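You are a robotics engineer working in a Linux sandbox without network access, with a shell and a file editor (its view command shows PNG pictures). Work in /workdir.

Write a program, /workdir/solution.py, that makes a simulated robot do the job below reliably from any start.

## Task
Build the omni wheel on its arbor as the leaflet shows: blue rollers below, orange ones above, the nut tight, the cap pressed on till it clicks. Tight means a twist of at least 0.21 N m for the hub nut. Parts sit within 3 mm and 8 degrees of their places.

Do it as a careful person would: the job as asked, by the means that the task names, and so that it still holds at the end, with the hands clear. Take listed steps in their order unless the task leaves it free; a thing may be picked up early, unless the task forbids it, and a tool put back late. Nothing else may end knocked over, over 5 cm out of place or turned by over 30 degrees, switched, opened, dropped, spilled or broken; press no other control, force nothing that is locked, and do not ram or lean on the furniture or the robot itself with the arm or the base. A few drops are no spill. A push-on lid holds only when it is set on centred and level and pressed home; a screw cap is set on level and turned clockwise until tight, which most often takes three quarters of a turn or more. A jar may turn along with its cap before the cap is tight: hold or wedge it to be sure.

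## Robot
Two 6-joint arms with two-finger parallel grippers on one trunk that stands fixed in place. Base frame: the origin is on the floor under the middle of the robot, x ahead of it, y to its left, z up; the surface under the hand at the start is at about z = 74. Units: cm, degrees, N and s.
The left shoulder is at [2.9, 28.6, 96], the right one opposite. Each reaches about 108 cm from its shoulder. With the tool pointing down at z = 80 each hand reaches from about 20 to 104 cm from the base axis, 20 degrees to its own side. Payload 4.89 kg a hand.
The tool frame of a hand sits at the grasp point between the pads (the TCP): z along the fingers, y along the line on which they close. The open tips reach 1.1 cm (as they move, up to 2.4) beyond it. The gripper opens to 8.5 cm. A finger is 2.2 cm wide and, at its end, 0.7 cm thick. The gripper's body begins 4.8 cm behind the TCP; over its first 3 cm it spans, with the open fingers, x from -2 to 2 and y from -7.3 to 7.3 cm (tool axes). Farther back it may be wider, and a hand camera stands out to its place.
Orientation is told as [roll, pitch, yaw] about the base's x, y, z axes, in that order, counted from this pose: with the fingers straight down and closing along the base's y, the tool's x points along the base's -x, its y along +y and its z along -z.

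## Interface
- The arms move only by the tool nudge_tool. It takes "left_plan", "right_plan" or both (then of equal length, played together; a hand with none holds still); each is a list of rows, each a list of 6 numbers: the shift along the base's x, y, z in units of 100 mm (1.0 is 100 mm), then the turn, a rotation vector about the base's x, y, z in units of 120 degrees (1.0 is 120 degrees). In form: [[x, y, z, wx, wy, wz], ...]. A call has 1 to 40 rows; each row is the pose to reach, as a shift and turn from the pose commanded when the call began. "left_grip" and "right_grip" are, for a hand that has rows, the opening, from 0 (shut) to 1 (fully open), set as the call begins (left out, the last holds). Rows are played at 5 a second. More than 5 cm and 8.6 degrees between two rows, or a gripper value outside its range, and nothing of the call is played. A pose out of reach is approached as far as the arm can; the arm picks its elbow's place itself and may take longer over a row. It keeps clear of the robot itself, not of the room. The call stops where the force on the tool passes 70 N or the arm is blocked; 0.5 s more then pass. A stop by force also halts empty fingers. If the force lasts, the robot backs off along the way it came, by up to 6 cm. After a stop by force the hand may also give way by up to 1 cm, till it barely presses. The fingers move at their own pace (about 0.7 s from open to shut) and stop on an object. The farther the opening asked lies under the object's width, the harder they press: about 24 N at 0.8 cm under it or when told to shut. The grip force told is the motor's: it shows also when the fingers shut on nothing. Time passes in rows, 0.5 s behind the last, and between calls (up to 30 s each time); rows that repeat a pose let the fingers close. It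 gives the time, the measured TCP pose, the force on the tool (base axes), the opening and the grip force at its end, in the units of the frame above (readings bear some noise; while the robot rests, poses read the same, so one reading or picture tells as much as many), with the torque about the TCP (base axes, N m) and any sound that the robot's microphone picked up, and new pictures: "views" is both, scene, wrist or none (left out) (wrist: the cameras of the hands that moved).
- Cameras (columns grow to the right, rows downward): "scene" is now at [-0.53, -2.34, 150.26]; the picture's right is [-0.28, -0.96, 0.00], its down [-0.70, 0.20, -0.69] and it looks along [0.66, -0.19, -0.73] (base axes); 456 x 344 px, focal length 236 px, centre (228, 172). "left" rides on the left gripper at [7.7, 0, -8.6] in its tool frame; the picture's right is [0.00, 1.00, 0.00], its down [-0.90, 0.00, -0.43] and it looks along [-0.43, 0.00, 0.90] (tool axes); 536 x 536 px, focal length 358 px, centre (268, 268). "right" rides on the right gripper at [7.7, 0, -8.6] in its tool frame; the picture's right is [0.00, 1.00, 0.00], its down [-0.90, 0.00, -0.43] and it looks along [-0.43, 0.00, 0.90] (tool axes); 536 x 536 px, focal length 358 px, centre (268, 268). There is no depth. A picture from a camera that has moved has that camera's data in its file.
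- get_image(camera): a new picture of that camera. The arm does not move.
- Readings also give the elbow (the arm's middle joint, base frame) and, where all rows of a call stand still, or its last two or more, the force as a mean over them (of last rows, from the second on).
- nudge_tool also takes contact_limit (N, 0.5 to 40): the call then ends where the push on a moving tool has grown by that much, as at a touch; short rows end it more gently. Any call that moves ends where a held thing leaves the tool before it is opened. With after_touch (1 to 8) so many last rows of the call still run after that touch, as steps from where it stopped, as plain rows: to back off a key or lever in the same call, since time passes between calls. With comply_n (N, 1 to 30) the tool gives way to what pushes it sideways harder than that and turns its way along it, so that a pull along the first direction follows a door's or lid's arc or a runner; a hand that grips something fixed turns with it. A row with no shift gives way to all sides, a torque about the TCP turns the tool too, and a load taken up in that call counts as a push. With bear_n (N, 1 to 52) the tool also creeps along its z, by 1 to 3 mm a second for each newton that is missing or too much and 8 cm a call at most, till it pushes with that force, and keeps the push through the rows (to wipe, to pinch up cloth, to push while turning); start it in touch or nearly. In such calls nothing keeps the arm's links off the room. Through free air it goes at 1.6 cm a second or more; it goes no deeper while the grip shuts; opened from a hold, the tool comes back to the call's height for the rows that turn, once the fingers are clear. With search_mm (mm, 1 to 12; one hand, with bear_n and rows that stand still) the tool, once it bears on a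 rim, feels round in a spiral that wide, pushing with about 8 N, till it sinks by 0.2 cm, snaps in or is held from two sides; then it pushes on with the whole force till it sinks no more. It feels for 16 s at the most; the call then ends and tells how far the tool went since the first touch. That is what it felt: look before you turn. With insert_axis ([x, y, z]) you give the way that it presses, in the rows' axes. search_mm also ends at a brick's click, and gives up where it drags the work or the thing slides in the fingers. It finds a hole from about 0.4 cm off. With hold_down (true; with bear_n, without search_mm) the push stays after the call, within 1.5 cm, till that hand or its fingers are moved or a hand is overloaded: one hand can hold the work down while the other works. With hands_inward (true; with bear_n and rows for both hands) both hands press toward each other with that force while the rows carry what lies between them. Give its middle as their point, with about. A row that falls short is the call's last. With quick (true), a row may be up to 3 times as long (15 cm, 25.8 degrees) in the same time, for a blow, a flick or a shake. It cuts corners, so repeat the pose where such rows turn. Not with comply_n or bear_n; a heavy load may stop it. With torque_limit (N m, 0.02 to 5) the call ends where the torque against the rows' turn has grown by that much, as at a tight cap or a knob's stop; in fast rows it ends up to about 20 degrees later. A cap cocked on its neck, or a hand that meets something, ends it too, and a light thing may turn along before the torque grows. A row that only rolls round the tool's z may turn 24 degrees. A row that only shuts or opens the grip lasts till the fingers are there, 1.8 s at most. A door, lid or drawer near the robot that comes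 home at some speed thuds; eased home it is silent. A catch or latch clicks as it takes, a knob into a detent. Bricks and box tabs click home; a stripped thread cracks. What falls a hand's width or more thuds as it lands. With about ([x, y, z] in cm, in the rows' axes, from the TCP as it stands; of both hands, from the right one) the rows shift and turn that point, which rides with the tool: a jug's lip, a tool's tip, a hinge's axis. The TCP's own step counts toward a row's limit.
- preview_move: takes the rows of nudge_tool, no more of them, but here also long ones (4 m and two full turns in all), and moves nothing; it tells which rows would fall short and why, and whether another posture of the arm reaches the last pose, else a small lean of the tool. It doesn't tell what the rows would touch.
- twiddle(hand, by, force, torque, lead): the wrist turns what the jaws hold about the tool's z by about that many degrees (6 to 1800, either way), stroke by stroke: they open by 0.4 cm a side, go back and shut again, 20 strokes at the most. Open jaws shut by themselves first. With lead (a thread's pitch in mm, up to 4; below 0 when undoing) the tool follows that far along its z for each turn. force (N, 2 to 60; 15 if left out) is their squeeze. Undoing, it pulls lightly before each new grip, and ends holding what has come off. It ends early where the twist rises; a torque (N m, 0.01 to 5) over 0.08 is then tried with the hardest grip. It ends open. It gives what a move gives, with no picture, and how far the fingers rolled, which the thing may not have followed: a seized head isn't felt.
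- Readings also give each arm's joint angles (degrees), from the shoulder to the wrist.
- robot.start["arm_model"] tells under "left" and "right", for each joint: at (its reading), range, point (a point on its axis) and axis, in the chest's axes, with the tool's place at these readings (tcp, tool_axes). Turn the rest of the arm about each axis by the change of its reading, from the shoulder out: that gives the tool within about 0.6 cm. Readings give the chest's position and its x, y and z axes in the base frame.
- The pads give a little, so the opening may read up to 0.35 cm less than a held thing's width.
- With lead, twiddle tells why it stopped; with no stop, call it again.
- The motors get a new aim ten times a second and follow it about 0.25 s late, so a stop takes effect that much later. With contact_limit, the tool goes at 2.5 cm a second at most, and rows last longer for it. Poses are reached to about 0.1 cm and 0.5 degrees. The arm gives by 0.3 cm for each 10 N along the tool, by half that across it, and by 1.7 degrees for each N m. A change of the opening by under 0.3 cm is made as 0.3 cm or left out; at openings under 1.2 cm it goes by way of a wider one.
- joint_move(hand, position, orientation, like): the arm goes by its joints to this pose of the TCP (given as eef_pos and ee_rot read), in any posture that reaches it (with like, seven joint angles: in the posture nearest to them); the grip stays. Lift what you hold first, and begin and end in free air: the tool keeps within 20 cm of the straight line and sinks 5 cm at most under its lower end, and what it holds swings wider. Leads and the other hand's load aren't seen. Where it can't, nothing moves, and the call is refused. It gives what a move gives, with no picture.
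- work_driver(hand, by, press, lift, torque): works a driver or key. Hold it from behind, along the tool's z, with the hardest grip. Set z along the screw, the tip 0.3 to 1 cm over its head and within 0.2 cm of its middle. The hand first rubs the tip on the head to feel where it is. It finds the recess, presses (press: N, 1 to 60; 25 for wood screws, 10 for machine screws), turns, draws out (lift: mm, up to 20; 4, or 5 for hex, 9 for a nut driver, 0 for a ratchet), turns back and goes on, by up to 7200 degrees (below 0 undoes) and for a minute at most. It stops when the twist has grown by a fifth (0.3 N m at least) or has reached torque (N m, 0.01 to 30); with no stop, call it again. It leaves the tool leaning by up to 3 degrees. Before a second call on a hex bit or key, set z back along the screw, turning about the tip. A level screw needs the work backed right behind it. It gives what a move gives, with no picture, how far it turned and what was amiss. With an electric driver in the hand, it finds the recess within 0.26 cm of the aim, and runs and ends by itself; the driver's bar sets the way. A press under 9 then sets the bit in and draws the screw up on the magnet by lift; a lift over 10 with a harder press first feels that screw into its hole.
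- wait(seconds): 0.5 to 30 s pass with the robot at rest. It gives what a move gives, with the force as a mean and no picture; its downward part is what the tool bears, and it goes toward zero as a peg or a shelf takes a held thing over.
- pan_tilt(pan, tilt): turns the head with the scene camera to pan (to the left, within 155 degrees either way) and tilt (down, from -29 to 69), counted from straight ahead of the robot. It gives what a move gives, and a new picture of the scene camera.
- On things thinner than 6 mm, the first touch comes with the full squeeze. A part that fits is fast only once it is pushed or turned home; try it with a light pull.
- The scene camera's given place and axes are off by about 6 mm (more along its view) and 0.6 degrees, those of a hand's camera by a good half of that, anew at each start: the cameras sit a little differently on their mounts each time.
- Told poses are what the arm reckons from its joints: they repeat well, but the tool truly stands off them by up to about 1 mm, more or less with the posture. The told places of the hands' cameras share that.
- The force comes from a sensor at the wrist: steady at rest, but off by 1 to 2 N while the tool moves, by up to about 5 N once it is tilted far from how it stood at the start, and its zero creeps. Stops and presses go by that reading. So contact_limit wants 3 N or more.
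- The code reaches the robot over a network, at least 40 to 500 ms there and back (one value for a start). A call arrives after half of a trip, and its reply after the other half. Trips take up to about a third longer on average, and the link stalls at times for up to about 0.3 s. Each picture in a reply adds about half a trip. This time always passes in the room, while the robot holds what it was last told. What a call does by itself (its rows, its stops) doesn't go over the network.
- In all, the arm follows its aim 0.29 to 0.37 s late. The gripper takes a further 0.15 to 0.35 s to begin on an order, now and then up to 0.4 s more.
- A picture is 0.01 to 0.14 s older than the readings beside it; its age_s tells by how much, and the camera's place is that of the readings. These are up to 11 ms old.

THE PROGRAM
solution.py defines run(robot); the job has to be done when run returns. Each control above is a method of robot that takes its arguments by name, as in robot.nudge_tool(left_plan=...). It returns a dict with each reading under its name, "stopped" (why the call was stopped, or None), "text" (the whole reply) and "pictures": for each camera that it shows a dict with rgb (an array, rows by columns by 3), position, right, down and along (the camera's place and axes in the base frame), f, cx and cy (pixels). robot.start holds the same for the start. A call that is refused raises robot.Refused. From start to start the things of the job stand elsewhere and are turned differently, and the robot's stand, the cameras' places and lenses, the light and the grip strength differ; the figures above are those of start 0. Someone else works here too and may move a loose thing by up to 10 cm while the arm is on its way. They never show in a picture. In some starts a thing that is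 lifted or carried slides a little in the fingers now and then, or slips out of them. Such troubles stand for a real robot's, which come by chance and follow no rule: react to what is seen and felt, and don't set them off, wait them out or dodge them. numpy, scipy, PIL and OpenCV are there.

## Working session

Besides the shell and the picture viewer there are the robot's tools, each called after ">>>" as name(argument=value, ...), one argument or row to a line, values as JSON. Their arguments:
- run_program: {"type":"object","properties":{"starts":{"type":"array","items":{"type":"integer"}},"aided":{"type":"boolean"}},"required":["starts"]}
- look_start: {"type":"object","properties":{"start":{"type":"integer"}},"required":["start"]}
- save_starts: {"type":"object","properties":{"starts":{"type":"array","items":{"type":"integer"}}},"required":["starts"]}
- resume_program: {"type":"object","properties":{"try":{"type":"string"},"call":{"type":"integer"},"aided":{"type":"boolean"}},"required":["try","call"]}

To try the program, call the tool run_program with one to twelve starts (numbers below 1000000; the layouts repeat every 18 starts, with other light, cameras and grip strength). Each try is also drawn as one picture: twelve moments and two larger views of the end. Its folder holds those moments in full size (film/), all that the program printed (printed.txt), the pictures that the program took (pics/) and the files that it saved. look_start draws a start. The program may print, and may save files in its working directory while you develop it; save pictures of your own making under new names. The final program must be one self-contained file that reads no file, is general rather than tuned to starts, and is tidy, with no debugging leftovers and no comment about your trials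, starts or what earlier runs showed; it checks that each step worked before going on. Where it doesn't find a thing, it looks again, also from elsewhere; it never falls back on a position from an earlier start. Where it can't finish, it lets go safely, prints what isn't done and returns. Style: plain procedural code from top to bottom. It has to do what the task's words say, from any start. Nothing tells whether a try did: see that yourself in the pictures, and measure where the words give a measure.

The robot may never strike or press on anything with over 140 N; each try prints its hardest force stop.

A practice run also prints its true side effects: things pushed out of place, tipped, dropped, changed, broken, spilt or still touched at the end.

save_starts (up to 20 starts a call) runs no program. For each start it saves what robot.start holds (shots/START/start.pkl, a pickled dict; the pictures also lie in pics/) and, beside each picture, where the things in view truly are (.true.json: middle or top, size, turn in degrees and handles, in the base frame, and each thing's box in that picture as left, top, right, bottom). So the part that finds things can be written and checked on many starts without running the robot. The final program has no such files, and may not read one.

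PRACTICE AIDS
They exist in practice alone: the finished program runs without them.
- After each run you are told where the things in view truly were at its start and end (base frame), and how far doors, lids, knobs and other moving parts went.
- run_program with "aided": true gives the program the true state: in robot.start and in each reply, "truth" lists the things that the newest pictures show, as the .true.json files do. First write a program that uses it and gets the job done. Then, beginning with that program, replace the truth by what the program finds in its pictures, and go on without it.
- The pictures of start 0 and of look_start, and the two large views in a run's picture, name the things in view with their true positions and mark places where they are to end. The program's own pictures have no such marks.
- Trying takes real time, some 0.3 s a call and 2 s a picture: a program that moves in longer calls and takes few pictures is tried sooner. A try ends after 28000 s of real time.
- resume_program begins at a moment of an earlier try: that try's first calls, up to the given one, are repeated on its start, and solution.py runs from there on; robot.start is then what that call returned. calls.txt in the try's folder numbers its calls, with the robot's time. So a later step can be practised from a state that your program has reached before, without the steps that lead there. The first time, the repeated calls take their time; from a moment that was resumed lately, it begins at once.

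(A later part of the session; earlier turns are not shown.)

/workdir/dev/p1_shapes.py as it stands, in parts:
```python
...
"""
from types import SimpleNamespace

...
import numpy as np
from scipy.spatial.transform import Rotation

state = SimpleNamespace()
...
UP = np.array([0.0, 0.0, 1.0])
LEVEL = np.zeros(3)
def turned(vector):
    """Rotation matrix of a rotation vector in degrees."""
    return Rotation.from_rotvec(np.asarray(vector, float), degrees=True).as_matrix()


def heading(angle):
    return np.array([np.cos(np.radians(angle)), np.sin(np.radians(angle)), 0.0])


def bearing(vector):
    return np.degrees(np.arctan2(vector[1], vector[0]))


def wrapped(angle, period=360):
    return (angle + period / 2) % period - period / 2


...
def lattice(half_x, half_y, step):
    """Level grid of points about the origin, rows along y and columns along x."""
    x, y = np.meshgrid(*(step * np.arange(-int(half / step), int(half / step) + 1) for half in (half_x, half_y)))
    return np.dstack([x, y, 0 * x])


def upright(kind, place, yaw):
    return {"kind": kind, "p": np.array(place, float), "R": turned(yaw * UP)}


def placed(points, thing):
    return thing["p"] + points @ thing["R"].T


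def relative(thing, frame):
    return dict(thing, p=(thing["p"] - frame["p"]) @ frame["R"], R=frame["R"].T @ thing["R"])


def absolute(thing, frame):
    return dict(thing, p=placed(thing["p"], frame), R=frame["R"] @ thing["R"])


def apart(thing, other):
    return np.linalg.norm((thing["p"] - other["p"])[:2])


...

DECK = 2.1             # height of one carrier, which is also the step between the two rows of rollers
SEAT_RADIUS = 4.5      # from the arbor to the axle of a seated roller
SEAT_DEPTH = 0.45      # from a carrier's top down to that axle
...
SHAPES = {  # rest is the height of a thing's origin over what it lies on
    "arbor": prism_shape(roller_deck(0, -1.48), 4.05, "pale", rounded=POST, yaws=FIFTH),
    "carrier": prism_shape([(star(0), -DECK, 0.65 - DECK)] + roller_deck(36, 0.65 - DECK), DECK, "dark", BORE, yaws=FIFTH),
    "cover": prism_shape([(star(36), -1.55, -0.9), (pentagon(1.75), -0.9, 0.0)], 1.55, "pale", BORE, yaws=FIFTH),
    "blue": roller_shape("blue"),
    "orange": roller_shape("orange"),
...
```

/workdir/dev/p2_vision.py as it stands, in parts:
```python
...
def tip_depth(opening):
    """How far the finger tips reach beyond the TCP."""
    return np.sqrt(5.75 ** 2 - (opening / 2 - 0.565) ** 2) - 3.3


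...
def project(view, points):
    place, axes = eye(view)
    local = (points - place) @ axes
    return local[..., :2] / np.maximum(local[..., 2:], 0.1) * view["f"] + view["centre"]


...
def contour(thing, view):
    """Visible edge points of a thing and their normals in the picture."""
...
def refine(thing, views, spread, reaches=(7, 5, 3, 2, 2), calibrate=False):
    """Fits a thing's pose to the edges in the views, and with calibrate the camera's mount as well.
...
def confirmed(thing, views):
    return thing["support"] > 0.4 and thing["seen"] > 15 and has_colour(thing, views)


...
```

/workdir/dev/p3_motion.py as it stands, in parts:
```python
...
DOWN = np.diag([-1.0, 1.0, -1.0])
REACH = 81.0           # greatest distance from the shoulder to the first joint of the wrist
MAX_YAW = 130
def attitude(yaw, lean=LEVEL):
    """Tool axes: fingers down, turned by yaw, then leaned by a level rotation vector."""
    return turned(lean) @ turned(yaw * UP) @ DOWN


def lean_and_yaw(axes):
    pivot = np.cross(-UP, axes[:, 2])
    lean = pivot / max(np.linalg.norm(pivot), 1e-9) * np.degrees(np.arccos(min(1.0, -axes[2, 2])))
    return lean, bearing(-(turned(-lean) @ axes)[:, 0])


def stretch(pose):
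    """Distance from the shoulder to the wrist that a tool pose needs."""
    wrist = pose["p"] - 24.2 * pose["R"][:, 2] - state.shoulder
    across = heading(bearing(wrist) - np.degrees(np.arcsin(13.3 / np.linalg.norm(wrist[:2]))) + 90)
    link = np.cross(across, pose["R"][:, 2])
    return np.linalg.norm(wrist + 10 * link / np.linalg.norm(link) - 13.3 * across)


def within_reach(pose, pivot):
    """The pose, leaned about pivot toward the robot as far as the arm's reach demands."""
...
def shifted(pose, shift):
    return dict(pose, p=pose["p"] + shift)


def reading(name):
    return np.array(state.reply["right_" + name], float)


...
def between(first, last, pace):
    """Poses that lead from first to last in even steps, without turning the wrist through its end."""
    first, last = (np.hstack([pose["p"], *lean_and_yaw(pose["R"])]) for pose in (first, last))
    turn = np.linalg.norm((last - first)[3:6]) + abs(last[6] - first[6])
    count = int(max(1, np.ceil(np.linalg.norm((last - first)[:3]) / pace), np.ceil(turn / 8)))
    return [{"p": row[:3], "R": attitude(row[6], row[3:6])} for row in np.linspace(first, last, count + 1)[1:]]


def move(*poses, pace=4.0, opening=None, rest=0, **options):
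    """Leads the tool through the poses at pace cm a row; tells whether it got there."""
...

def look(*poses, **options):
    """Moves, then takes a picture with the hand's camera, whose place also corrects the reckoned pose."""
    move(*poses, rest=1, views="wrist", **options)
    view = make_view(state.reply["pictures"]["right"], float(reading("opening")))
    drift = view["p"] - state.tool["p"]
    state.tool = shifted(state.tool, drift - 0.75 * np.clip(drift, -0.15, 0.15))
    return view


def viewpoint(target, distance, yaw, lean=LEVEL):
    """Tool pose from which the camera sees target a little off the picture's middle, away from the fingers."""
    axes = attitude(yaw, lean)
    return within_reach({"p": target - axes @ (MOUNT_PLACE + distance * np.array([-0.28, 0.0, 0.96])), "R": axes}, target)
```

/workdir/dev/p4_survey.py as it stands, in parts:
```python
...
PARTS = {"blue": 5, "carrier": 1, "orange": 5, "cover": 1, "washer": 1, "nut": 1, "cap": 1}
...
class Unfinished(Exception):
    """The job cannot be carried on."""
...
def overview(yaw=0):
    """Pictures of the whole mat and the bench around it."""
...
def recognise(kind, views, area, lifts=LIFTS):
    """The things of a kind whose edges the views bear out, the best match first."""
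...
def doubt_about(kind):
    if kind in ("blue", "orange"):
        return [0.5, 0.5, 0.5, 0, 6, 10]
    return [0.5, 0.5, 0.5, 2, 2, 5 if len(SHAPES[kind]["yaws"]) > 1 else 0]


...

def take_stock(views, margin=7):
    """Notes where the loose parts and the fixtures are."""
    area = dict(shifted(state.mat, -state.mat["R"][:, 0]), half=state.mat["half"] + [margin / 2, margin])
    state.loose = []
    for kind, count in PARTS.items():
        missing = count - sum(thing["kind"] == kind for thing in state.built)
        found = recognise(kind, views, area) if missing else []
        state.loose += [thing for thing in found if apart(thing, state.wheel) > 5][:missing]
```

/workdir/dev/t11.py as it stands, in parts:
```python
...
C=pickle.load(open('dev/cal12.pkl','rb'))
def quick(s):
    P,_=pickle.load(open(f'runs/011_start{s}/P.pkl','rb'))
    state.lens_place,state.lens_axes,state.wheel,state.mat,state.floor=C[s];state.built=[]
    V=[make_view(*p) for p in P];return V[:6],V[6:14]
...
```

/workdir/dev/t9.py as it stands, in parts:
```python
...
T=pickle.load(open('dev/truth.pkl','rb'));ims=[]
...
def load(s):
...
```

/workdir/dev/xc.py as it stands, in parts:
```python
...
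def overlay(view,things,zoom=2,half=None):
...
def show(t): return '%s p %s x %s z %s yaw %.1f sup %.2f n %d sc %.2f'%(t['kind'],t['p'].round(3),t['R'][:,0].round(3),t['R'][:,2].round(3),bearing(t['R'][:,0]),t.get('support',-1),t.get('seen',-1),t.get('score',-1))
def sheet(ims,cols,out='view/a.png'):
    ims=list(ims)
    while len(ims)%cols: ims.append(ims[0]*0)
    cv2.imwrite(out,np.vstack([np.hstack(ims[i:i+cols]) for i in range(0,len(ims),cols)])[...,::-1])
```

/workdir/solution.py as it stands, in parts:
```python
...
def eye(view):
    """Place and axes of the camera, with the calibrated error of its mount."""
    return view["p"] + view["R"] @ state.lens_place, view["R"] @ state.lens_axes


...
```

```bash
cd /workdir; python3 - <<'E'
p=open('dev/p1_shapes.py').read()
p=p.replace('from scipy.spatial.transform import Rotation','from scipy.spatial import cKDTree\nfrom scipy.spatial.transform import Rotation')
p=p.replace("DECK = 2.1 ","ROLLERS, DISCS = (\"blue\", \"orange\"), (\"carrier\", \"cover\")\nDECK = 2.1 ")
open('dev/p1_shapes.py','w').write(p)
p=open('dev/p4_survey.py').read()
a=p.index('def take_stock')
p=p[:a]+'''def find_fixtures(views):
    """Notes the arbor's foot and the racks, which the fingers have to keep clear of."""
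    foot = upright("foot", [*state.wheel["p"][:2], state.floor], bearing(state.mat["R"][:, 0]))
    state.fixtures = [foot] + recognise("rack", views, state.mat, [0.0])[:2]


def take_stock(views, margin):
    """Notes where the loose parts lie: on the mat, up to margin beside it, or else on the wheel."""
    bench = dict(shifted(state.mat, -state.mat["R"][:, 0]), half=state.mat["half"] + [3.5, margin])
    state.loose = []
    for kind, count in PARTS.items():
        missing = count - sum(thing["kind"] == kind for thing in state.built)
        found = [thing for thing in recognise(kind, views, bench) if apart(thing, state.wheel) > 5] if missing else []
        if len(found) < missing:
            found += recognise(kind, views, dict(state.wheel, half=(6, 6)), np.arange(2.5, 10, 0.7))
        state.loose += found[:missing]


def search_for(kind):
    """Looks over the bench anew, from several sides if need be, until a loose part of a kind is known."""
    for yaw in (0, 35, -35):
        if not any(thing["kind"] == kind for thing in state.loose):
            take_stock(overview(yaw), 14)
    if not any(thing["kind"] == kind for thing in state.loose):
        raise Unfinished(f"no loose part of the kind '{kind}' was found")
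'''
p=p.replace('if kind in ("blue", "orange"):','if kind in ROLLERS:')
open('dev/p4_survey.py','w').write(p)
E
cat > dev/p5_handle.py <<'E'


# ---------------------------------------------------------------- keeping clear

def obstacles(near, but=None):
    """Points on all that is known to stand about, and on a fence that keeps the hand off what is round the mat."""
    things = [state.wheel, *state.fixtures, *state.built, *state.loose]
    along, height = lattice(45, 15, 0.8).reshape(-1, 3).T[:2] + [[0], [15]]
    back = max(state.mat["half"][0] + 0.5, relative(near, state.mat)["p"][0] + 3) + 0.45 * height
    sides = [np.c_[along / 2, np.full(len(along), side * (state.mat["half"][1] + 13.5)), height] for side in (-1, 1)]
    fence = placed(np.vstack([np.c_[back, along, height], *sides]), state.mat)
    return np.vstack([fence] + [placed(SHAPES[thing["kind"]]["cloud"], thing) for thing in things if thing is not but])


def hand_boxes(least, most):
    """The hand, with its jaws anywhere between two openings, and its load, as boxes that run back without end.

    A box is its range along the tool's x, its range to either side along y, and its front along z.
    """
    tip = tip_depth(least)
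    boxes = [(-1.1, 1.1, least / 2, most / 2 + 0.75, tip), (-0.8, 0.8, least / 2, most / 2 + 1.4, tip - 0.7),
             (-2, 2, least / 2, most / 2 + 3.1, tip - 3.8), (-2, 2, 0, 7.3, -4.8), (-6, 10.5, 0, 4.5, -7.5)]
    if state.held:
        x, y, z = placed(SHAPES[state.held["kind"]]["cloud"], state.held).T
        boxes.append((x.min(), x.max(), 0, np.abs(y).max(), z.max()))
    return np.array(boxes)


def clearance(pose, boxes, points):
    x, y, z = ((points - pose["p"]) @ pose["R"]).T
    x0, x1, y0, y1, front = boxes.T[..., None]
    gaps = (x - np.clip(x, x0, x1)) ** 2 + (np.abs(y) - np.clip(np.abs(y), y0, y1)) ** 2 + np.maximum(z - front, 0) ** 2
    return np.sqrt(gaps.min(initial=99))


def lowest(pose, boxes):
    corners = [(x, side * y, front) for x0, x1, _, y, front in boxes for x in (x0, x1) for side in (-1, 1)]
    return placed(np.array(corners), pose)[:, 2].min()


def raised(pose, height):
    pose = shifted(pose, UP * max(0.0, height - pose["p"][2]))
    return within_reach(pose, pose["p"])


def way_to(goal):
    """Poses that lead up, across at the lowest clear height, and down to goal."""
    boxes, points = hand_boxes(1.0, 5.0 if state.held else 8.5), obstacles(goal)
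    for height in state.floor + np.arange(5.5, 21):
        first, last = raised(state.tool, height), raised(goal, height)
        path = [within_reach(pose, pose["p"]) for pose in [first] + between(first, last, 2.0)]
        if all(lowest(pose, boxes) > state.floor + 2 and
               clearance(pose, boxes, points[np.linalg.norm(points - pose["p"], axis=1) < 20]) > 1.3 for pose in path):
            break
    return path[:-1:2] + [last, goal]


def backed(pose, distance):
    return shifted(pose, -distance * pose["R"][:, 2])


# ---------------------------------------------------------------- picking up and laying down

GRIPS = {  # width between the jaws, and how far the finger tips go beyond the thing's origin
    "blue": (2.0, 0.5), "orange": (2.0, 0.5), "carrier": (3.91, 0.75), "cover": (3.91, 0.7),
    "washer": (3.4, 0.45), "nut": (2.96, 0.8), "cap": (1.8, 1.0),
}


def holds_on(thing):
    """Where the jaws can take a thing, as cost, middle and yaw of the tool."""
    place, own = thing["p"], bearing(thing["R"][:, 0])
    if thing["kind"] in ROLLERS:
        return [(0.15 * bool(shift) + 0.1 * abs(shift), place + shift * thing["R"][:, 0], own + turn)
                for shift in (0, -0.4, 0.4, -0.8, 0.8) for turn in (0, 180)]
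    if thing["kind"] in DISCS:
        return [(0, place - 0.205 * heading(flat), flat + turn) for flat in own + 72 * np.arange(5) for turn in (-90, 90)]
    return [(0, place, yaw) for yaw in range(-120, 121, 15)]


def plan_grip(thing):
    """The grip that leaves the hand the most room at the least cost, as its merit, tool pose and opening."""
    width, depth = GRIPS[thing["kind"]]
    own, points = SHAPES[thing["kind"]]["cloud"], obstacles(thing, thing)
    points = np.vstack([points, placed(own[np.linalg.norm(own[:, :2], axis=1) > 2.4], thing)])
    distance = np.linalg.norm(points - thing["p"], axis=1)
    points = points[(distance < 7) | (distance < 22) & (points[:, 2] > thing["p"][2] + 0.5)]
    options = [(cost + 0.0004 * abs(wrapped(yaw)) + 0.005 * abs(roll) + 0.15 * bool(pitch) + 0.006 * abs(pitch)
                + 0.3 * shallower + 0.15 * (1.4 - spare), middle, wrapped(yaw), roll, pitch, shallower, spare)
               for cost, middle, yaw in holds_on(thing) if abs(wrapped(yaw)) <= MAX_YAW
               for roll in ((0, -8, 8, -15, 15) if thing["kind"] in ROLLERS else (0,))
               for pitch in (0, -10, 10, -19, 19, -27, 27, -35, 35) for shallower in (0, 0.2, 0.35) for spare in (1.4, 0.8)]
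    best = (-np.inf, None, None)
    for cost, middle, yaw, roll, pitch, shallower, spare in sorted(options, key=lambda option: option[0]):
        if 0.5 - cost <= best[0]:
            break
        axes = attitude(yaw) @ turned([roll, 0, 0]) @ turned([0, pitch, 0])
        grip = backed({"p": middle, "R": axes}, tip_depth(width) - depth + shallower)
        if stretch(grip) <= REACH:
            boxes = hand_boxes(width, width + spare)
            room = min(clearance(grip, boxes, points), 4 * (lowest(grip, boxes) - state.floor), 0.5)
            best = max(best, (room - cost - (room < 0.05), grip, width + spare), key=lambda plan: plan[0])
    return best


def settled(thing):
    """The thing set level on the mat, if it is all on the mat and nearly in that pose; else None."""
    shape, axis = SHAPES[thing["kind"]], thing["R"][:, 0 if thing["kind"] in ROLLERS else 2]
    level = upright(thing["kind"], [*thing["p"][:2], state.floor + shape["rest"]], bearing(thing["R"][:, 0]))
    spread = np.abs((placed(shape["faces"], level) - state.mat["p"]) @ state.mat["R"]).max(0)[:2]
    slope = abs(axis[2]) if thing["kind"] in ROLLERS else np.linalg.norm(axis[:2])
    return level if all(spread < state.mat["half"]) and abs(thing["p"] - level["p"])[2] < 0.25 and slope < 0.09 else None


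def follow(thing, view):
    """A resting thing's place and yaw, fitted anew to one picture."""
    return refine(thing, [view], [0.4, 0.4, 0.01, 0, 0, doubt_about(thing["kind"])[5]], (14, 9, 6, 4, 2, 2))


def let_go(spare=0.7, distance=4.0):
    """Opens the jaws a little and draws the hand back."""
    move(state.tool, rest=3, opening=min(8.5, float(reading("opening")) + spare))
    state.held = None
    move(backed(state.tool, distance), pace=1.0)


def pick_up(kind):
    """Takes the handiest loose part of a kind; tells whether it is in the hand."""
    search_for(kind)
    known = max((thing for thing in state.loose if thing["kind"] == kind), key=lambda thing: plan_grip(thing)[0])
    merit, grip, opening = plan_grip(known)
    if grip is None:
        raise Unfinished(f"a part of the kind '{kind}' lies out of reach")
    yaw = lean_and_yaw(grip["R"])[1]
    side = look(*way_to(viewpoint(known["p"], 24, yaw - np.copysign(75, yaw))), opening=8.5)
    above = look(*way_to(backed(grip, 5)), opening=opening)
    thing = refine(known, [side, above], doubt_about(kind), (16, 11, 7, 4, 2, 2))
    level = settled(thing)
    thing = follow(level or thing, above)
    state.loose = [other for other in state.loose if other is not known]
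    if confirmed(thing, [above]):
        merit, grip, opening = plan_grip(thing)
        if grip is not None and grasp(thing, grip, opening):
            state.held["sure"] = bool(level) or kind not in ROLLERS
            return True
    state.loose = []
    return False


def grasp(thing, grip, opening):
    """Goes down on a thing by touch, shuts the jaws and notes how it sits in them; tells whether it is held."""
    move(*(way_to(backed(grip, 5)) if (grip["R"].T @ state.tool["R"]).trace() < 2.98 else []), backed(grip, 3), opening=opening)
    if not move(grip, pace=0.25, contact_limit=4):
        move(backed(state.tool, 0.15))
    if np.linalg.norm(state.tool["p"] - grip["p"]) < 0.5:
        view = look(state.tool, rest=4, opening=0)
        thing = follow(thing, view)
        if abs(view["opening"] - GRIPS[thing["kind"]][0]) < 0.45 and confirmed(thing, [view]):
            state.held = relative(thing, view)
            state.held["outline"] = held_outline(view)
            return True
    let_go(opening - reading("opening"), 5)
    return False


def held_outline(view):
    """Where the held part's faces appear in a picture of the hand's camera."""
    seen = refine(absolute(state.held, view), [view], [0.3, 0.3, 0.3, 5, 5, 5], (12, 8, 5, 3, 2))
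    shape = SHAPES[seen["kind"]]
    marks = [[-1.5, 0, 0], [1.5, 0, 0]] if seen["kind"] in ROLLERS else [[0, 0, 0]] if len(shape["yaws"]) == 1 else 3 * np.eye(3)[:2]
    return project(view, placed(np.array(marks), seen))


def still_held():
    """Whether the jaws still have the part's width between them."""
    if state.held and reading("opening") < GRIPS[state.held["kind"]][0] - 0.7:
        state.held, state.loose = None, []
    return bool(state.held)


def tool_for(seat, axes):
    """The tool pose nearest to the given axes that has the held part in the pose of seat."""
    held, own = state.held, 0 if state.held["kind"] in ROLLERS else 2
    has, wanted = axes @ held["R"][:, own], seat["R"][:, own]
    axes = Rotation.align_vectors(np.sign(has @ wanted) * wanted, has)[0].as_matrix() @ axes
    if held["kind"] in DISCS:
        axes = turned(UP * wrapped(bearing(seat["R"][:, 0]) - bearing(axes @ held["R"][:, 0]), 72)) @ axes
    return {"p": seat["p"] - axes @ held["p"], "R": axes}


def lay_down():
    """Lays the held part level on a free spot of the mat, from where it can be taken anew."""
    kind = state.held["kind"]
    radius = np.linalg.norm(SHAPES[kind]["cloud"][:, :2], axis=1).max()
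    spots = placed(lattice(*state.mat["half"] - max(4, radius + 0.5), 1.0).reshape(-1, 3), state.mat)
    room = cKDTree(obstacles(state.mat)[:, :2]).query(spots[:, :2])[0] - radius
    handy = np.array([stretch({"p": spot + 3 * UP, "R": DOWN}) < REACH - 1 for spot in spots])
    merit = np.minimum(room, 2.5) + handy - 0.01 * np.linalg.norm(spots - state.tool["p"], axis=1)
    thing = upright(kind, spots[merit.argmax()] + UP * SHAPES[kind]["rest"], 0)
    pose = tool_for(thing, DOWN)
    move(*way_to(shifted(pose, 2.5 * UP)))
    if still_held():
        move(shifted(pose, -0.4 * UP), pace=0.15, contact_limit=3)
        state.loose.append(dict(absolute(state.held, state.tool), p=thing["p"]))
        let_go()
E
python3 - <<'E'
p=open('/workdir/dev/p3_motion.py').read()
p=p.replace('''def look(*poses, **options):''','''def look(*poses, rest=1, **options):''').replace('move(*poses, rest=1, views="wrist", **options)','move(*poses, rest=rest, views="wrist", **options)')
open('/workdir/dev/p3_motion.py','w').write(p)
E
cat > dev/t13.py <<'E'
exec(open('dev/t11.py').read().split("if len(sys.argv)")[0]);exec(open('dev/p5_handle.py').read())
state.held=None;state.shoulder=np.array([2.9,-28.6,96])
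for s in [int(a) for a in sys.argv[1:]] or C:
    views,close=quick(s);t0=time.time();find_fixtures(views);take_stock(views,7);t1=time.time()
    out=f'{s:2d} {len(state.loose)}'
    for t in state.loose:
        m,g,o=plan_grip(t)
        if m<0.43:
            l,y=lean_and_yaw(g['R']) if g else (0,0);h=relative(t,g) if g else t
            out+=' | %s %.2f l%.0f y%.0f o%.1f x%.1f z%.2f%s'%(t['kind'],m,np.linalg.norm(l),y,o or 0,h['p'][0],h['p'][2],'' if settled(t) else ' U')
    print(out,'%.1f'%(time.time()-t1),flush=True)
E
python3 dev/t13.py
```

```text
 0 15 | carrier 0.19 l0 y49 o5.3 x0.0 z1.88 | orange -0.10 l0 y5 o2.8 x0.0 z2.13 | orange 0.10 l8 y-3 o3.4 x-0.4 z2.13 U | cover 0.39 l0 y13 o5.3 x-0.0 z1.93 0.2
 1 15 | blue 0.38 l0 y-43 o3.4 x0.0 z2.28 U | carrier 0.19 l0 y41 o5.3 x0.0 z1.88 | orange -1.01 l0 y-37 o3.4 x0.0 z1.93 U | cover 0.39 l0 y-1 o5.3 x-0.0 z1.93 U | nut 0.32 l0 y60 o4.4 x0.0 z1.58 0.3
 2 15 | carrier -0.15 l10 y74 o5.3 x0.0 z1.88 U | orange -0.12 l15 y-41 o3.4 x-0.0 z2.28 U | cover 0.39 l0 y18 o5.3 x-0.0 z1.93 0.2
 3 15 | carrier 0.20 l0 y0 o5.3 x0.0 z1.88 U | orange -0.18 l8 y-73 o3.4 x0.8 z1.89 | orange 0.38 l8 y-46 o3.4 x-0.0 z2.13 | orange -0.68 l35 y27 o2.8 x0.8 z2.33 U | cover 0.39 l0 y13 o5.3 x-0.0 z1.93 0.5
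 4 15 | carrier -0.15 l10 y15 o5.3 x0.0 z1.88 U | orange 0.43 l0 y37 o3.4 x0.0 z2.13 | orange 0.31 l0 y-20 o3.4 x0.0 z2.28 | cover 0.39 l0 y17 o5.3 x0.0 z1.93 U 0.1
 8 15 | blue 0.24 l15 y-8 o3.4 x0.0 z2.28 | blue 0.39 l8 y-34 o3.4 x0.0 z2.13 | blue 0.37 l8 y80 o3.4 x0.0 z2.13 | carrier 0.20 l0 y55 o5.3 x-0.0 z1.88 | orange -1.03 l0 y74 o3.4 x0.0 z1.93 | orange -1.01 l0 y26 o3.4 x0.0 z1.93 U | cover 0.39 l0 y-8 o5.3 x-0.0 z1.93 | nut 0.16 l0 y15 o4.4 x0.0 z1.78 0.7
 9 15 | blue -1.00 l0 y3 o3.4 x0.0 z1.93 U | blue 0.42 l0 y48 o3.4 x0.0 z2.13 U | carrier 0.19 l0 y26 o5.3 x0.0 z1.88 | orange -1.03 l0 y-83 o3.4 x0.0 z1.93 | orange 0.27 l0 y7 o3.4 x-0.8 z1.72 U | orange 0.39 l0 y-84 o3.4 x0.0 z2.13 U | cover 0.39 l0 y-2 o5.3 x0.0 z1.93 0.7
12 15 | blue -0.22 l15 y31 o2.8 x0.0 z2.28 | blue -1.02 l0 y-62 o3.4 x0.0 z1.93 U | carrier 0.20 l0 y-1 o5.3 x-0.0 z1.88 U | orange 0.37 l8 y-67 o3.4 x-0.0 z1.93 | orange -1.56 l0 y-8 o3.4 x-0.8 z2.39 U | cover 0.39 l0 y17 o5.3 x-0.0 z1.93 0.8
13 15 | blue 0.31 l15 y-29 o3.4 x-0.0 z2.28 | blue 0.41 l15 y-40 o3.4 x-0.0 z1.93 U | carrier -0.15 l10 y-10 o4.7 x-0.0 z1.53 U | cover 0.39 l0 y1 o5.3 x0.0 z1.93 | nut 0.30 l0 y-15 o4.4 x0.0 z1.93 | cap 0.27 l0 y75 o3.2 x0.0 z1.79 0.1
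15 15 | blue 0.38 l0 y75 o2.8 x0.0 z1.93 | blue -0.15 l8 y15 o2.8 x-0.8 z1.67 U | blue -1.00 l0 y-6 o3.4 x0.0 z1.93 U | carrier 0.27 l0 y31 o5.3 x0.0 z1.88 U | orange 0.10 l8 y-51 o3.4 x0.8 z2.23 | cover 0.39 l0 y6 o5.3 x0.0 z1.93 0.5
16 15 | blue 0.28 l15 y84 o3.4 x0.0 z2.28 | blue 0.24 l8 y11 o2.8 x-0.0 z2.28 | blue 0.29 l15 y81 o3.4 x0.0 z2.28 | carrier 0.19 l0 y-5 o5.3 x-0.0 z1.88 | orange -0.05 l0 y-90 o3.4 x-0.8 z1.89 U | orange 0.38 l8 y-40 o3.4 x-0.0 z2.13 | cover 0.39 l0 y17 o5.3 x-0.0 z1.93 0.2
17 15 | carrier -0.07 l10 y-33 o5.3 x0.0 z1.88 U | orange 0.21 l8 y-31 o2.8 x-0.0 z2.13 | orange 0.35 l8 y-2 o3.4 x-0.0 z2.28 | cover 0.39 l0 y-14 o5.3 x0.0 z1.93 0.1
```

```bash
cd /workdir; cat > dev/t14.py <<'E'
exec(open('dev/t11.py').read().split("if len(sys.argv)")[0]);exec(open('dev/p5_handle.py').read())
state.held=None;state.shoulder=np.array([2.9,-28.6,96]);ims=[];S={}
for s in C:
    views,close=quick(s);find_fixtures(views);take_stock(views,7);S[s]=(state.fixtures,state.loose)
    for t in state.loose:
        m,g,o=plan_grip(t)
        if m<-0.17:
            v=max(views,key=lambda v:len(contour(t,v)[0])-.1*np.linalg.norm((eye(v)[0]-t['p'])[:2]))
            im=overlay(v,[t],3,55)[::-1,::-1].copy();cv2.putText(im,'%d %s %.2f'%(s,t['kind'],m),(4,16),0,.55,(255,255,0),2);ims.append(im);print(s,show(t))
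sheet(ims,4);pickle.dump(S,open('dev/stock12.pkl','wb'))
E
python3 dev/t14.py
```

```text
1 orange p [ 68.676 -28.255  75.81 ] x [-0.798  0.602 -0.003] z [-0.003  0.002  1.   ] yaw 143.0 sup 0.72 n 129 sc 0.86
3 orange p [ 65.03  -44.382  75.253] x [-0.3    0.952  0.058] z [ 0.018 -0.055  0.998] yaw 107.5 sup 0.96 n 82 sc 0.88
3 orange p [ 72.588 -40.243  75.459] x [ 0.834  0.423 -0.353] z [0.301 0.188 0.935] yaw 26.9 sup 0.92 n 177 sc 0.85
8 orange p [ 73.564 -41.983  75.229] x [ 0.276  0.961 -0.003] z [0.001 0.003 1.   ] yaw 74.0 sup 0.85 n 144 sc 0.85
8 orange p [ 70.473 -12.745  75.754] x [ 0.896  0.442 -0.05 ] z [0.043 0.026 0.999] yaw 26.2 sup 0.89 n 182 sc 0.85
9 blue p [56.799 -7.681 75.715] x [ 0.995  0.054 -0.081] z [0.081 0.004 0.997] yaw 3.1 sup 0.75 n 150 sc 0.84
9 orange p [ 64.458 -16.529  75.243] x [-0.114  0.992  0.06 ] z [ 0.007 -0.06   0.998] yaw 96.6 sup 0.78 n 211 sc 0.88
12 blue p [64.091  2.462 75.279] x [0.853 0.514 0.086] z [-0.072 -0.046  0.996] yaw 31.1 sup 0.90 n 79 sc 0.88
12 blue p [ 69.538 -25.114  75.847] x [-0.476  0.878  0.051] z [ 0.025 -0.045  0.999] yaw 118.4 sup 0.77 n 149 sc 0.85
12 orange p [ 66.581 -53.236  74.271] x [ 0.981 -0.145 -0.13 ] z [ 0.13  -0.006  0.991] yaw -8.4 sup 0.93 n 40 sc 0.85
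15 blue p [ 60.951 -39.979  75.847] x [ 0.995 -0.098 -0.014] z [ 0.014 -0.     1.   ] yaw -5.6 sup 0.94 n 179 sc 0.87
```

View /workdir/view/a.png

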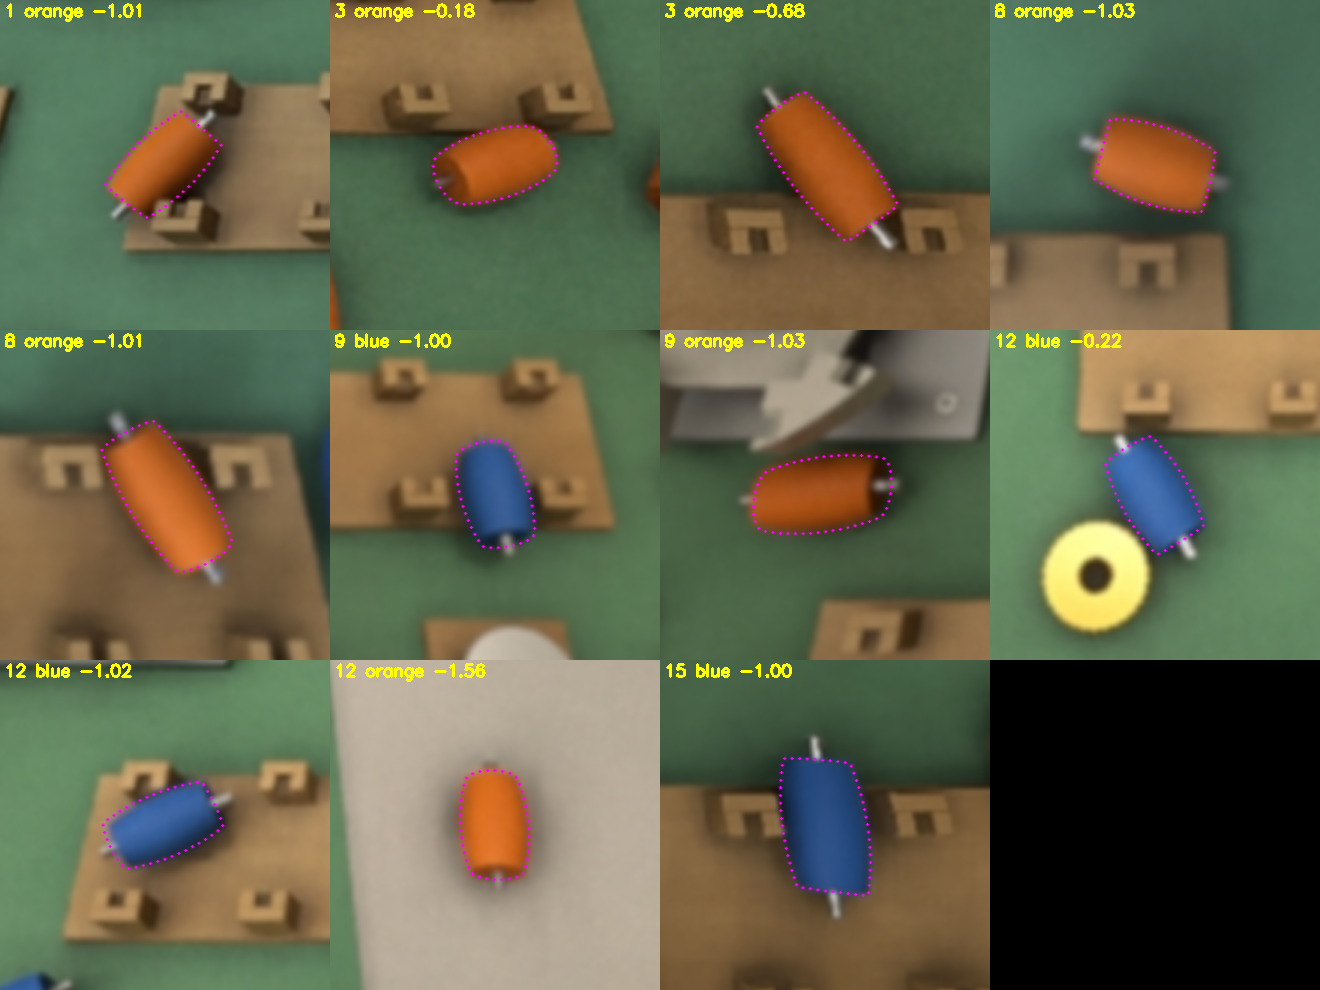

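```bash
cd /workdir; python3 - <<'E'
p=open('dev/p5_handle.py').read()
a=p.index('def holds_on'); b=p.index('def settled')
p=p[:a]+'''def holds_on(thing):
    """Where the jaws can take a thing, as cost, middle and the tool's yaw in the thing's own frame, and width."""
    width = GRIPS[thing["kind"]][0]
    if thing["kind"] in ROLLERS:
        sides = [(0.15 * bool(x) + 0.15 * x * x, (x, 0, 0), yaw, width) for x in 0.35 * np.arange(-4, 5) for yaw in (0, 180)]
        return sides + [(0.2 + 0.1 * abs(y), (0, y, 0), yaw, AXLE) for y in 0.4 * np.arange(-2, 3) for yaw in (-90, 90)]
    if thing["kind"] in DISCS:
        return [(0, -0.205 * heading(flat), flat + turn, width) for flat in range(0, 360, 72) for turn in (-90, 90)]
    return [(0, LEVEL, yaw, width) for yaw in range(0, 360, 15)]


def plan_grip(thing):
    """The tool pose, with width, opening and merit, that leaves the hand the most room at the least cost."""
    own, points = SHAPES[thing["kind"]]["cloud"], obstacles(thing, thing)
    points = np.vstack([points, placed(own[np.linalg.norm(own[:, :2], axis=1) > 2.4], thing)])
    distance = np.linalg.norm(points - thing["p"], axis=1)
    points = points[(distance < 7) | (distance < 22) & (points[:, 2] > thing["p"][2] + 0.5)]
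    options = []
    for cost, middle, yaw, width in holds_on(thing):
        wrist = abs(wrapped(yaw + bearing(thing["R"][:, 0])))
        for roll, pitch in product((0, -8, 8, -15, 15) if width == 2.0 else (0,), (0, -10, 10, -19, 19, -27, 27, -35, 35)):
            axes = thing["R"] @ attitude(yaw) @ turned([roll, 0, 0]) @ turned([0, pitch, 0])
            grip = backed({"p": placed(np.array(middle), thing), "R": axes, "width": width}, tip_depth(width) - GRIPS[thing["kind"]][1])
            total = cost + 0.0004 * wrist + 0.005 * abs(roll) + 0.15 * bool(pitch) + 0.006 * abs(pitch)
            if wrist <= MAX_YAW and stretch(grip) <= REACH:
                options += [dict(backed(grip, higher), opening=width + 1.4 - closer, cost=total + 0.4 * higher + 0.15 * closer)
                            for higher in (0, 0.15, 0.3) for closer in (0, 0.6)]
    best = {"merit": -np.inf}
    for grip in sorted(options, key=lambda option: option["cost"]):
        if 0.5 - grip["cost"] > best["merit"]:
            boxes = hand_boxes(grip["width"], grip["opening"])
            room = min(clearance(grip, boxes, points), 4 * (lowest(grip, boxes) - state.floor), 0.5)
            best = max(best, dict(grip, merit=room - grip["cost"] - (room < 0.05)), key=lambda plan: plan["merit"])
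    return best


'''+p[b:]
a=p.index('def pick_up'); b=p.index('def held_outline')
p=p[:a]+'''def pick_up(kind):
    """Takes the handiest loose part of a kind; tells whether it is in the hand."""
    search_for(kind)
    grip, known = max(((plan_grip(thing), thing) for thing in state.loose if thing["kind"] == kind), key=lambda pair: pair[0]["merit"])
    if "p" not in grip:
        raise Unfinished(f"a part of the kind '{kind}' lies out of reach")
    yaw = lean_and_yaw(grip["R"])[1]
    side = look(*way_to(viewpoint(known["p"], 24, yaw - np.copysign(75, yaw))), opening=8.5)
    above = look(*way_to(backed(grip, 5)), opening=grip["opening"])
    thing = refine(known, [side, above], doubt_about(kind), (16, 11, 7, 4, 2, 2))
    level = settled(thing)
    thing = follow(level or thing, above)
    state.loose = [other for other in state.loose if other is not known]
    if confirmed(thing, [above]) and grasp(thing, plan_grip(thing)):
        state.held["sure"] = bool(level) or kind not in ROLLERS
        return True
    state.loose = []
    return False


def grasp(thing, grip):
    """Goes down on a thing by touch, shuts the jaws and notes how it sits in them; tells whether it is held."""
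    if "p" not in grip:
        return False
    turning = (grip["R"].T @ state.tool["R"]).trace() < 2.98
    move(*way_to(backed(grip, 5)) if turning else [], backed(grip, 3), opening=grip["opening"])
    if not move(grip, pace=0.25, contact_limit=4):
        move(backed(state.tool, 0.15))
    if np.linalg.norm(state.tool["p"] - grip["p"]) < 0.5:
        view = look(state.tool, rest=4, opening=0)
        thing = follow(thing, view)
        if abs(view["opening"] - grip["width"]) < 0.45 and thing["support"] > 0.3:
            state.held = dict(relative(thing, view), width=grip["width"])
            state.held["outline"] = held_outline(view)
            return True
    let_go(grip["opening"] - reading("opening"), 5)
    return False


'''+p[b:]
p=p.replace('reading("opening") < GRIPS[state.held["kind"]][0] - 0.7','reading("opening") < state.held["width"] - 0.7')
p=p.replace('"carrier": (3.91, 0.75), "cover": (3.91, 0.7)','"carrier": (3.91, 0.62), "cover": (3.91, 0.62)')
open('dev/p5_handle.py','w').write(p)
p=open('dev/p1_shapes.py').read()
p=p.replace('from types import','from itertools import product\nfrom types import').replace('SEAT_RADIUS = 4.5 ','AXLE = 4.2             # length of a roller\'s axle\nSEAT_RADIUS = 4.5 ')
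open('dev/p1_shapes.py','w').write(p)
E
cat > dev/t13.py <<'E'
exec(open('dev/t11.py').read().split("if len(sys.argv)")[0]);exec(open('dev/p5_handle.py').read())
state.held=None;state.shoulder=np.array([2.9,-28.6,96]);S=pickle.load(open('dev/stock12.pkl','rb'))
for s in [int(a) for a in sys.argv[1:]] or C:
    state.lens_place,state.lens_axes,state.wheel,state.mat,state.floor=C[s];state.built=[];state.fixtures,state.loose=S[s];t1=time.time()
    out=f'{s:2d} {len(state.loose)}'
    for t in state.loose:
        g=plan_grip(settled(t) or t) if 0 else plan_grip(t);m=g['merit']
        if m<0.2:
            l,y=lean_and_yaw(g['R']);h=relative(t,g)
            out+=' | %s %.2f r%.2f l%.0f y%.0f o%.1f x%.1f z%.2f%s'%(t['kind'],m,m+g['cost'],np.linalg.norm(l),y,g['opening'],h['p'][0],h['p'][2],'' if settled(t) else ' U')
    print(out,'%.1f'%(time.time()-t1),flush=True)
E
python3 dev/t13.py
```

```text
 0 15 | orange 0.12 r0.48 l0 y-85 o5.6 x-0.0 z2.04 0.6
 1 15 | blue -0.14 r0.31 l4 y-43 o3.4 x-1.1 z2.23 U | orange -1.01 r-1.00 l0 y-37 o3.4 x-0.0 z1.93 U 1.0
 2 15 | carrier -0.09 r0.24 l9 y2 o5.3 x-0.0 z1.96 U | orange -0.41 r0.18 l9 y-42 o2.8 x-1.4 z1.93 U 0.9
 3 15 | orange -0.15 r0.14 l9 y-73 o3.4 x0.7 z1.93 | orange -0.26 r0.31 l21 y27 o3.4 x1.4 z2.23 U 1.0
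 4 15 | carrier -0.21 r0.15 l19 y-21 o4.7 x-0.0 z1.66 U 0.6
 8 15 | orange -0.21 r0.17 l3 y-64 o5.0 x0.0 z1.89 U | nut 0.17 r0.50 l8 y0 o4.4 x-0.0 z1.88 0.9
 9 15 | blue 0.14 r0.49 l5 y-87 o5.6 x0.0 z2.04 U | blue 0.16 r0.47 l12 y48 o3.4 x0.4 z2.23 U 0.7
12 15 | blue -0.45 r0.06 l16 y33 o2.8 x0.0 z2.23 | blue -0.84 r0.05 l26 y-59 o2.8 x1.0 z2.58 U | orange -2.22 r-1.44 l3 y-8 o3.4 x-1.4 z2.48 U 1.7
13 15 | carrier -0.09 r0.24 l10 y-10 o5.3 x-0.0 z1.96 U | cap -0.00 r0.12 l3 y15 o3.2 x-0.0 z1.74 0.8
15 15 | blue 0.03 r0.50 l20 y15 o2.8 x-1.1 z2.08 U | blue 0.14 r0.50 l1 y84 o5.0 x-0.4 z1.74 U | orange 0.08 r0.42 l9 y-51 o3.4 x0.7 z2.08 0.8
16 15 | orange 0.17 r0.41 l3 y0 o5.6 x0.4 z1.74 U 0.7
17 15 | carrier -0.09 r0.24 l8 y3 o5.3 x0.0 z1.96 U | orange 0.16 r0.36 l9 y-31 o2.8 x0.0 z2.08 0.7
```

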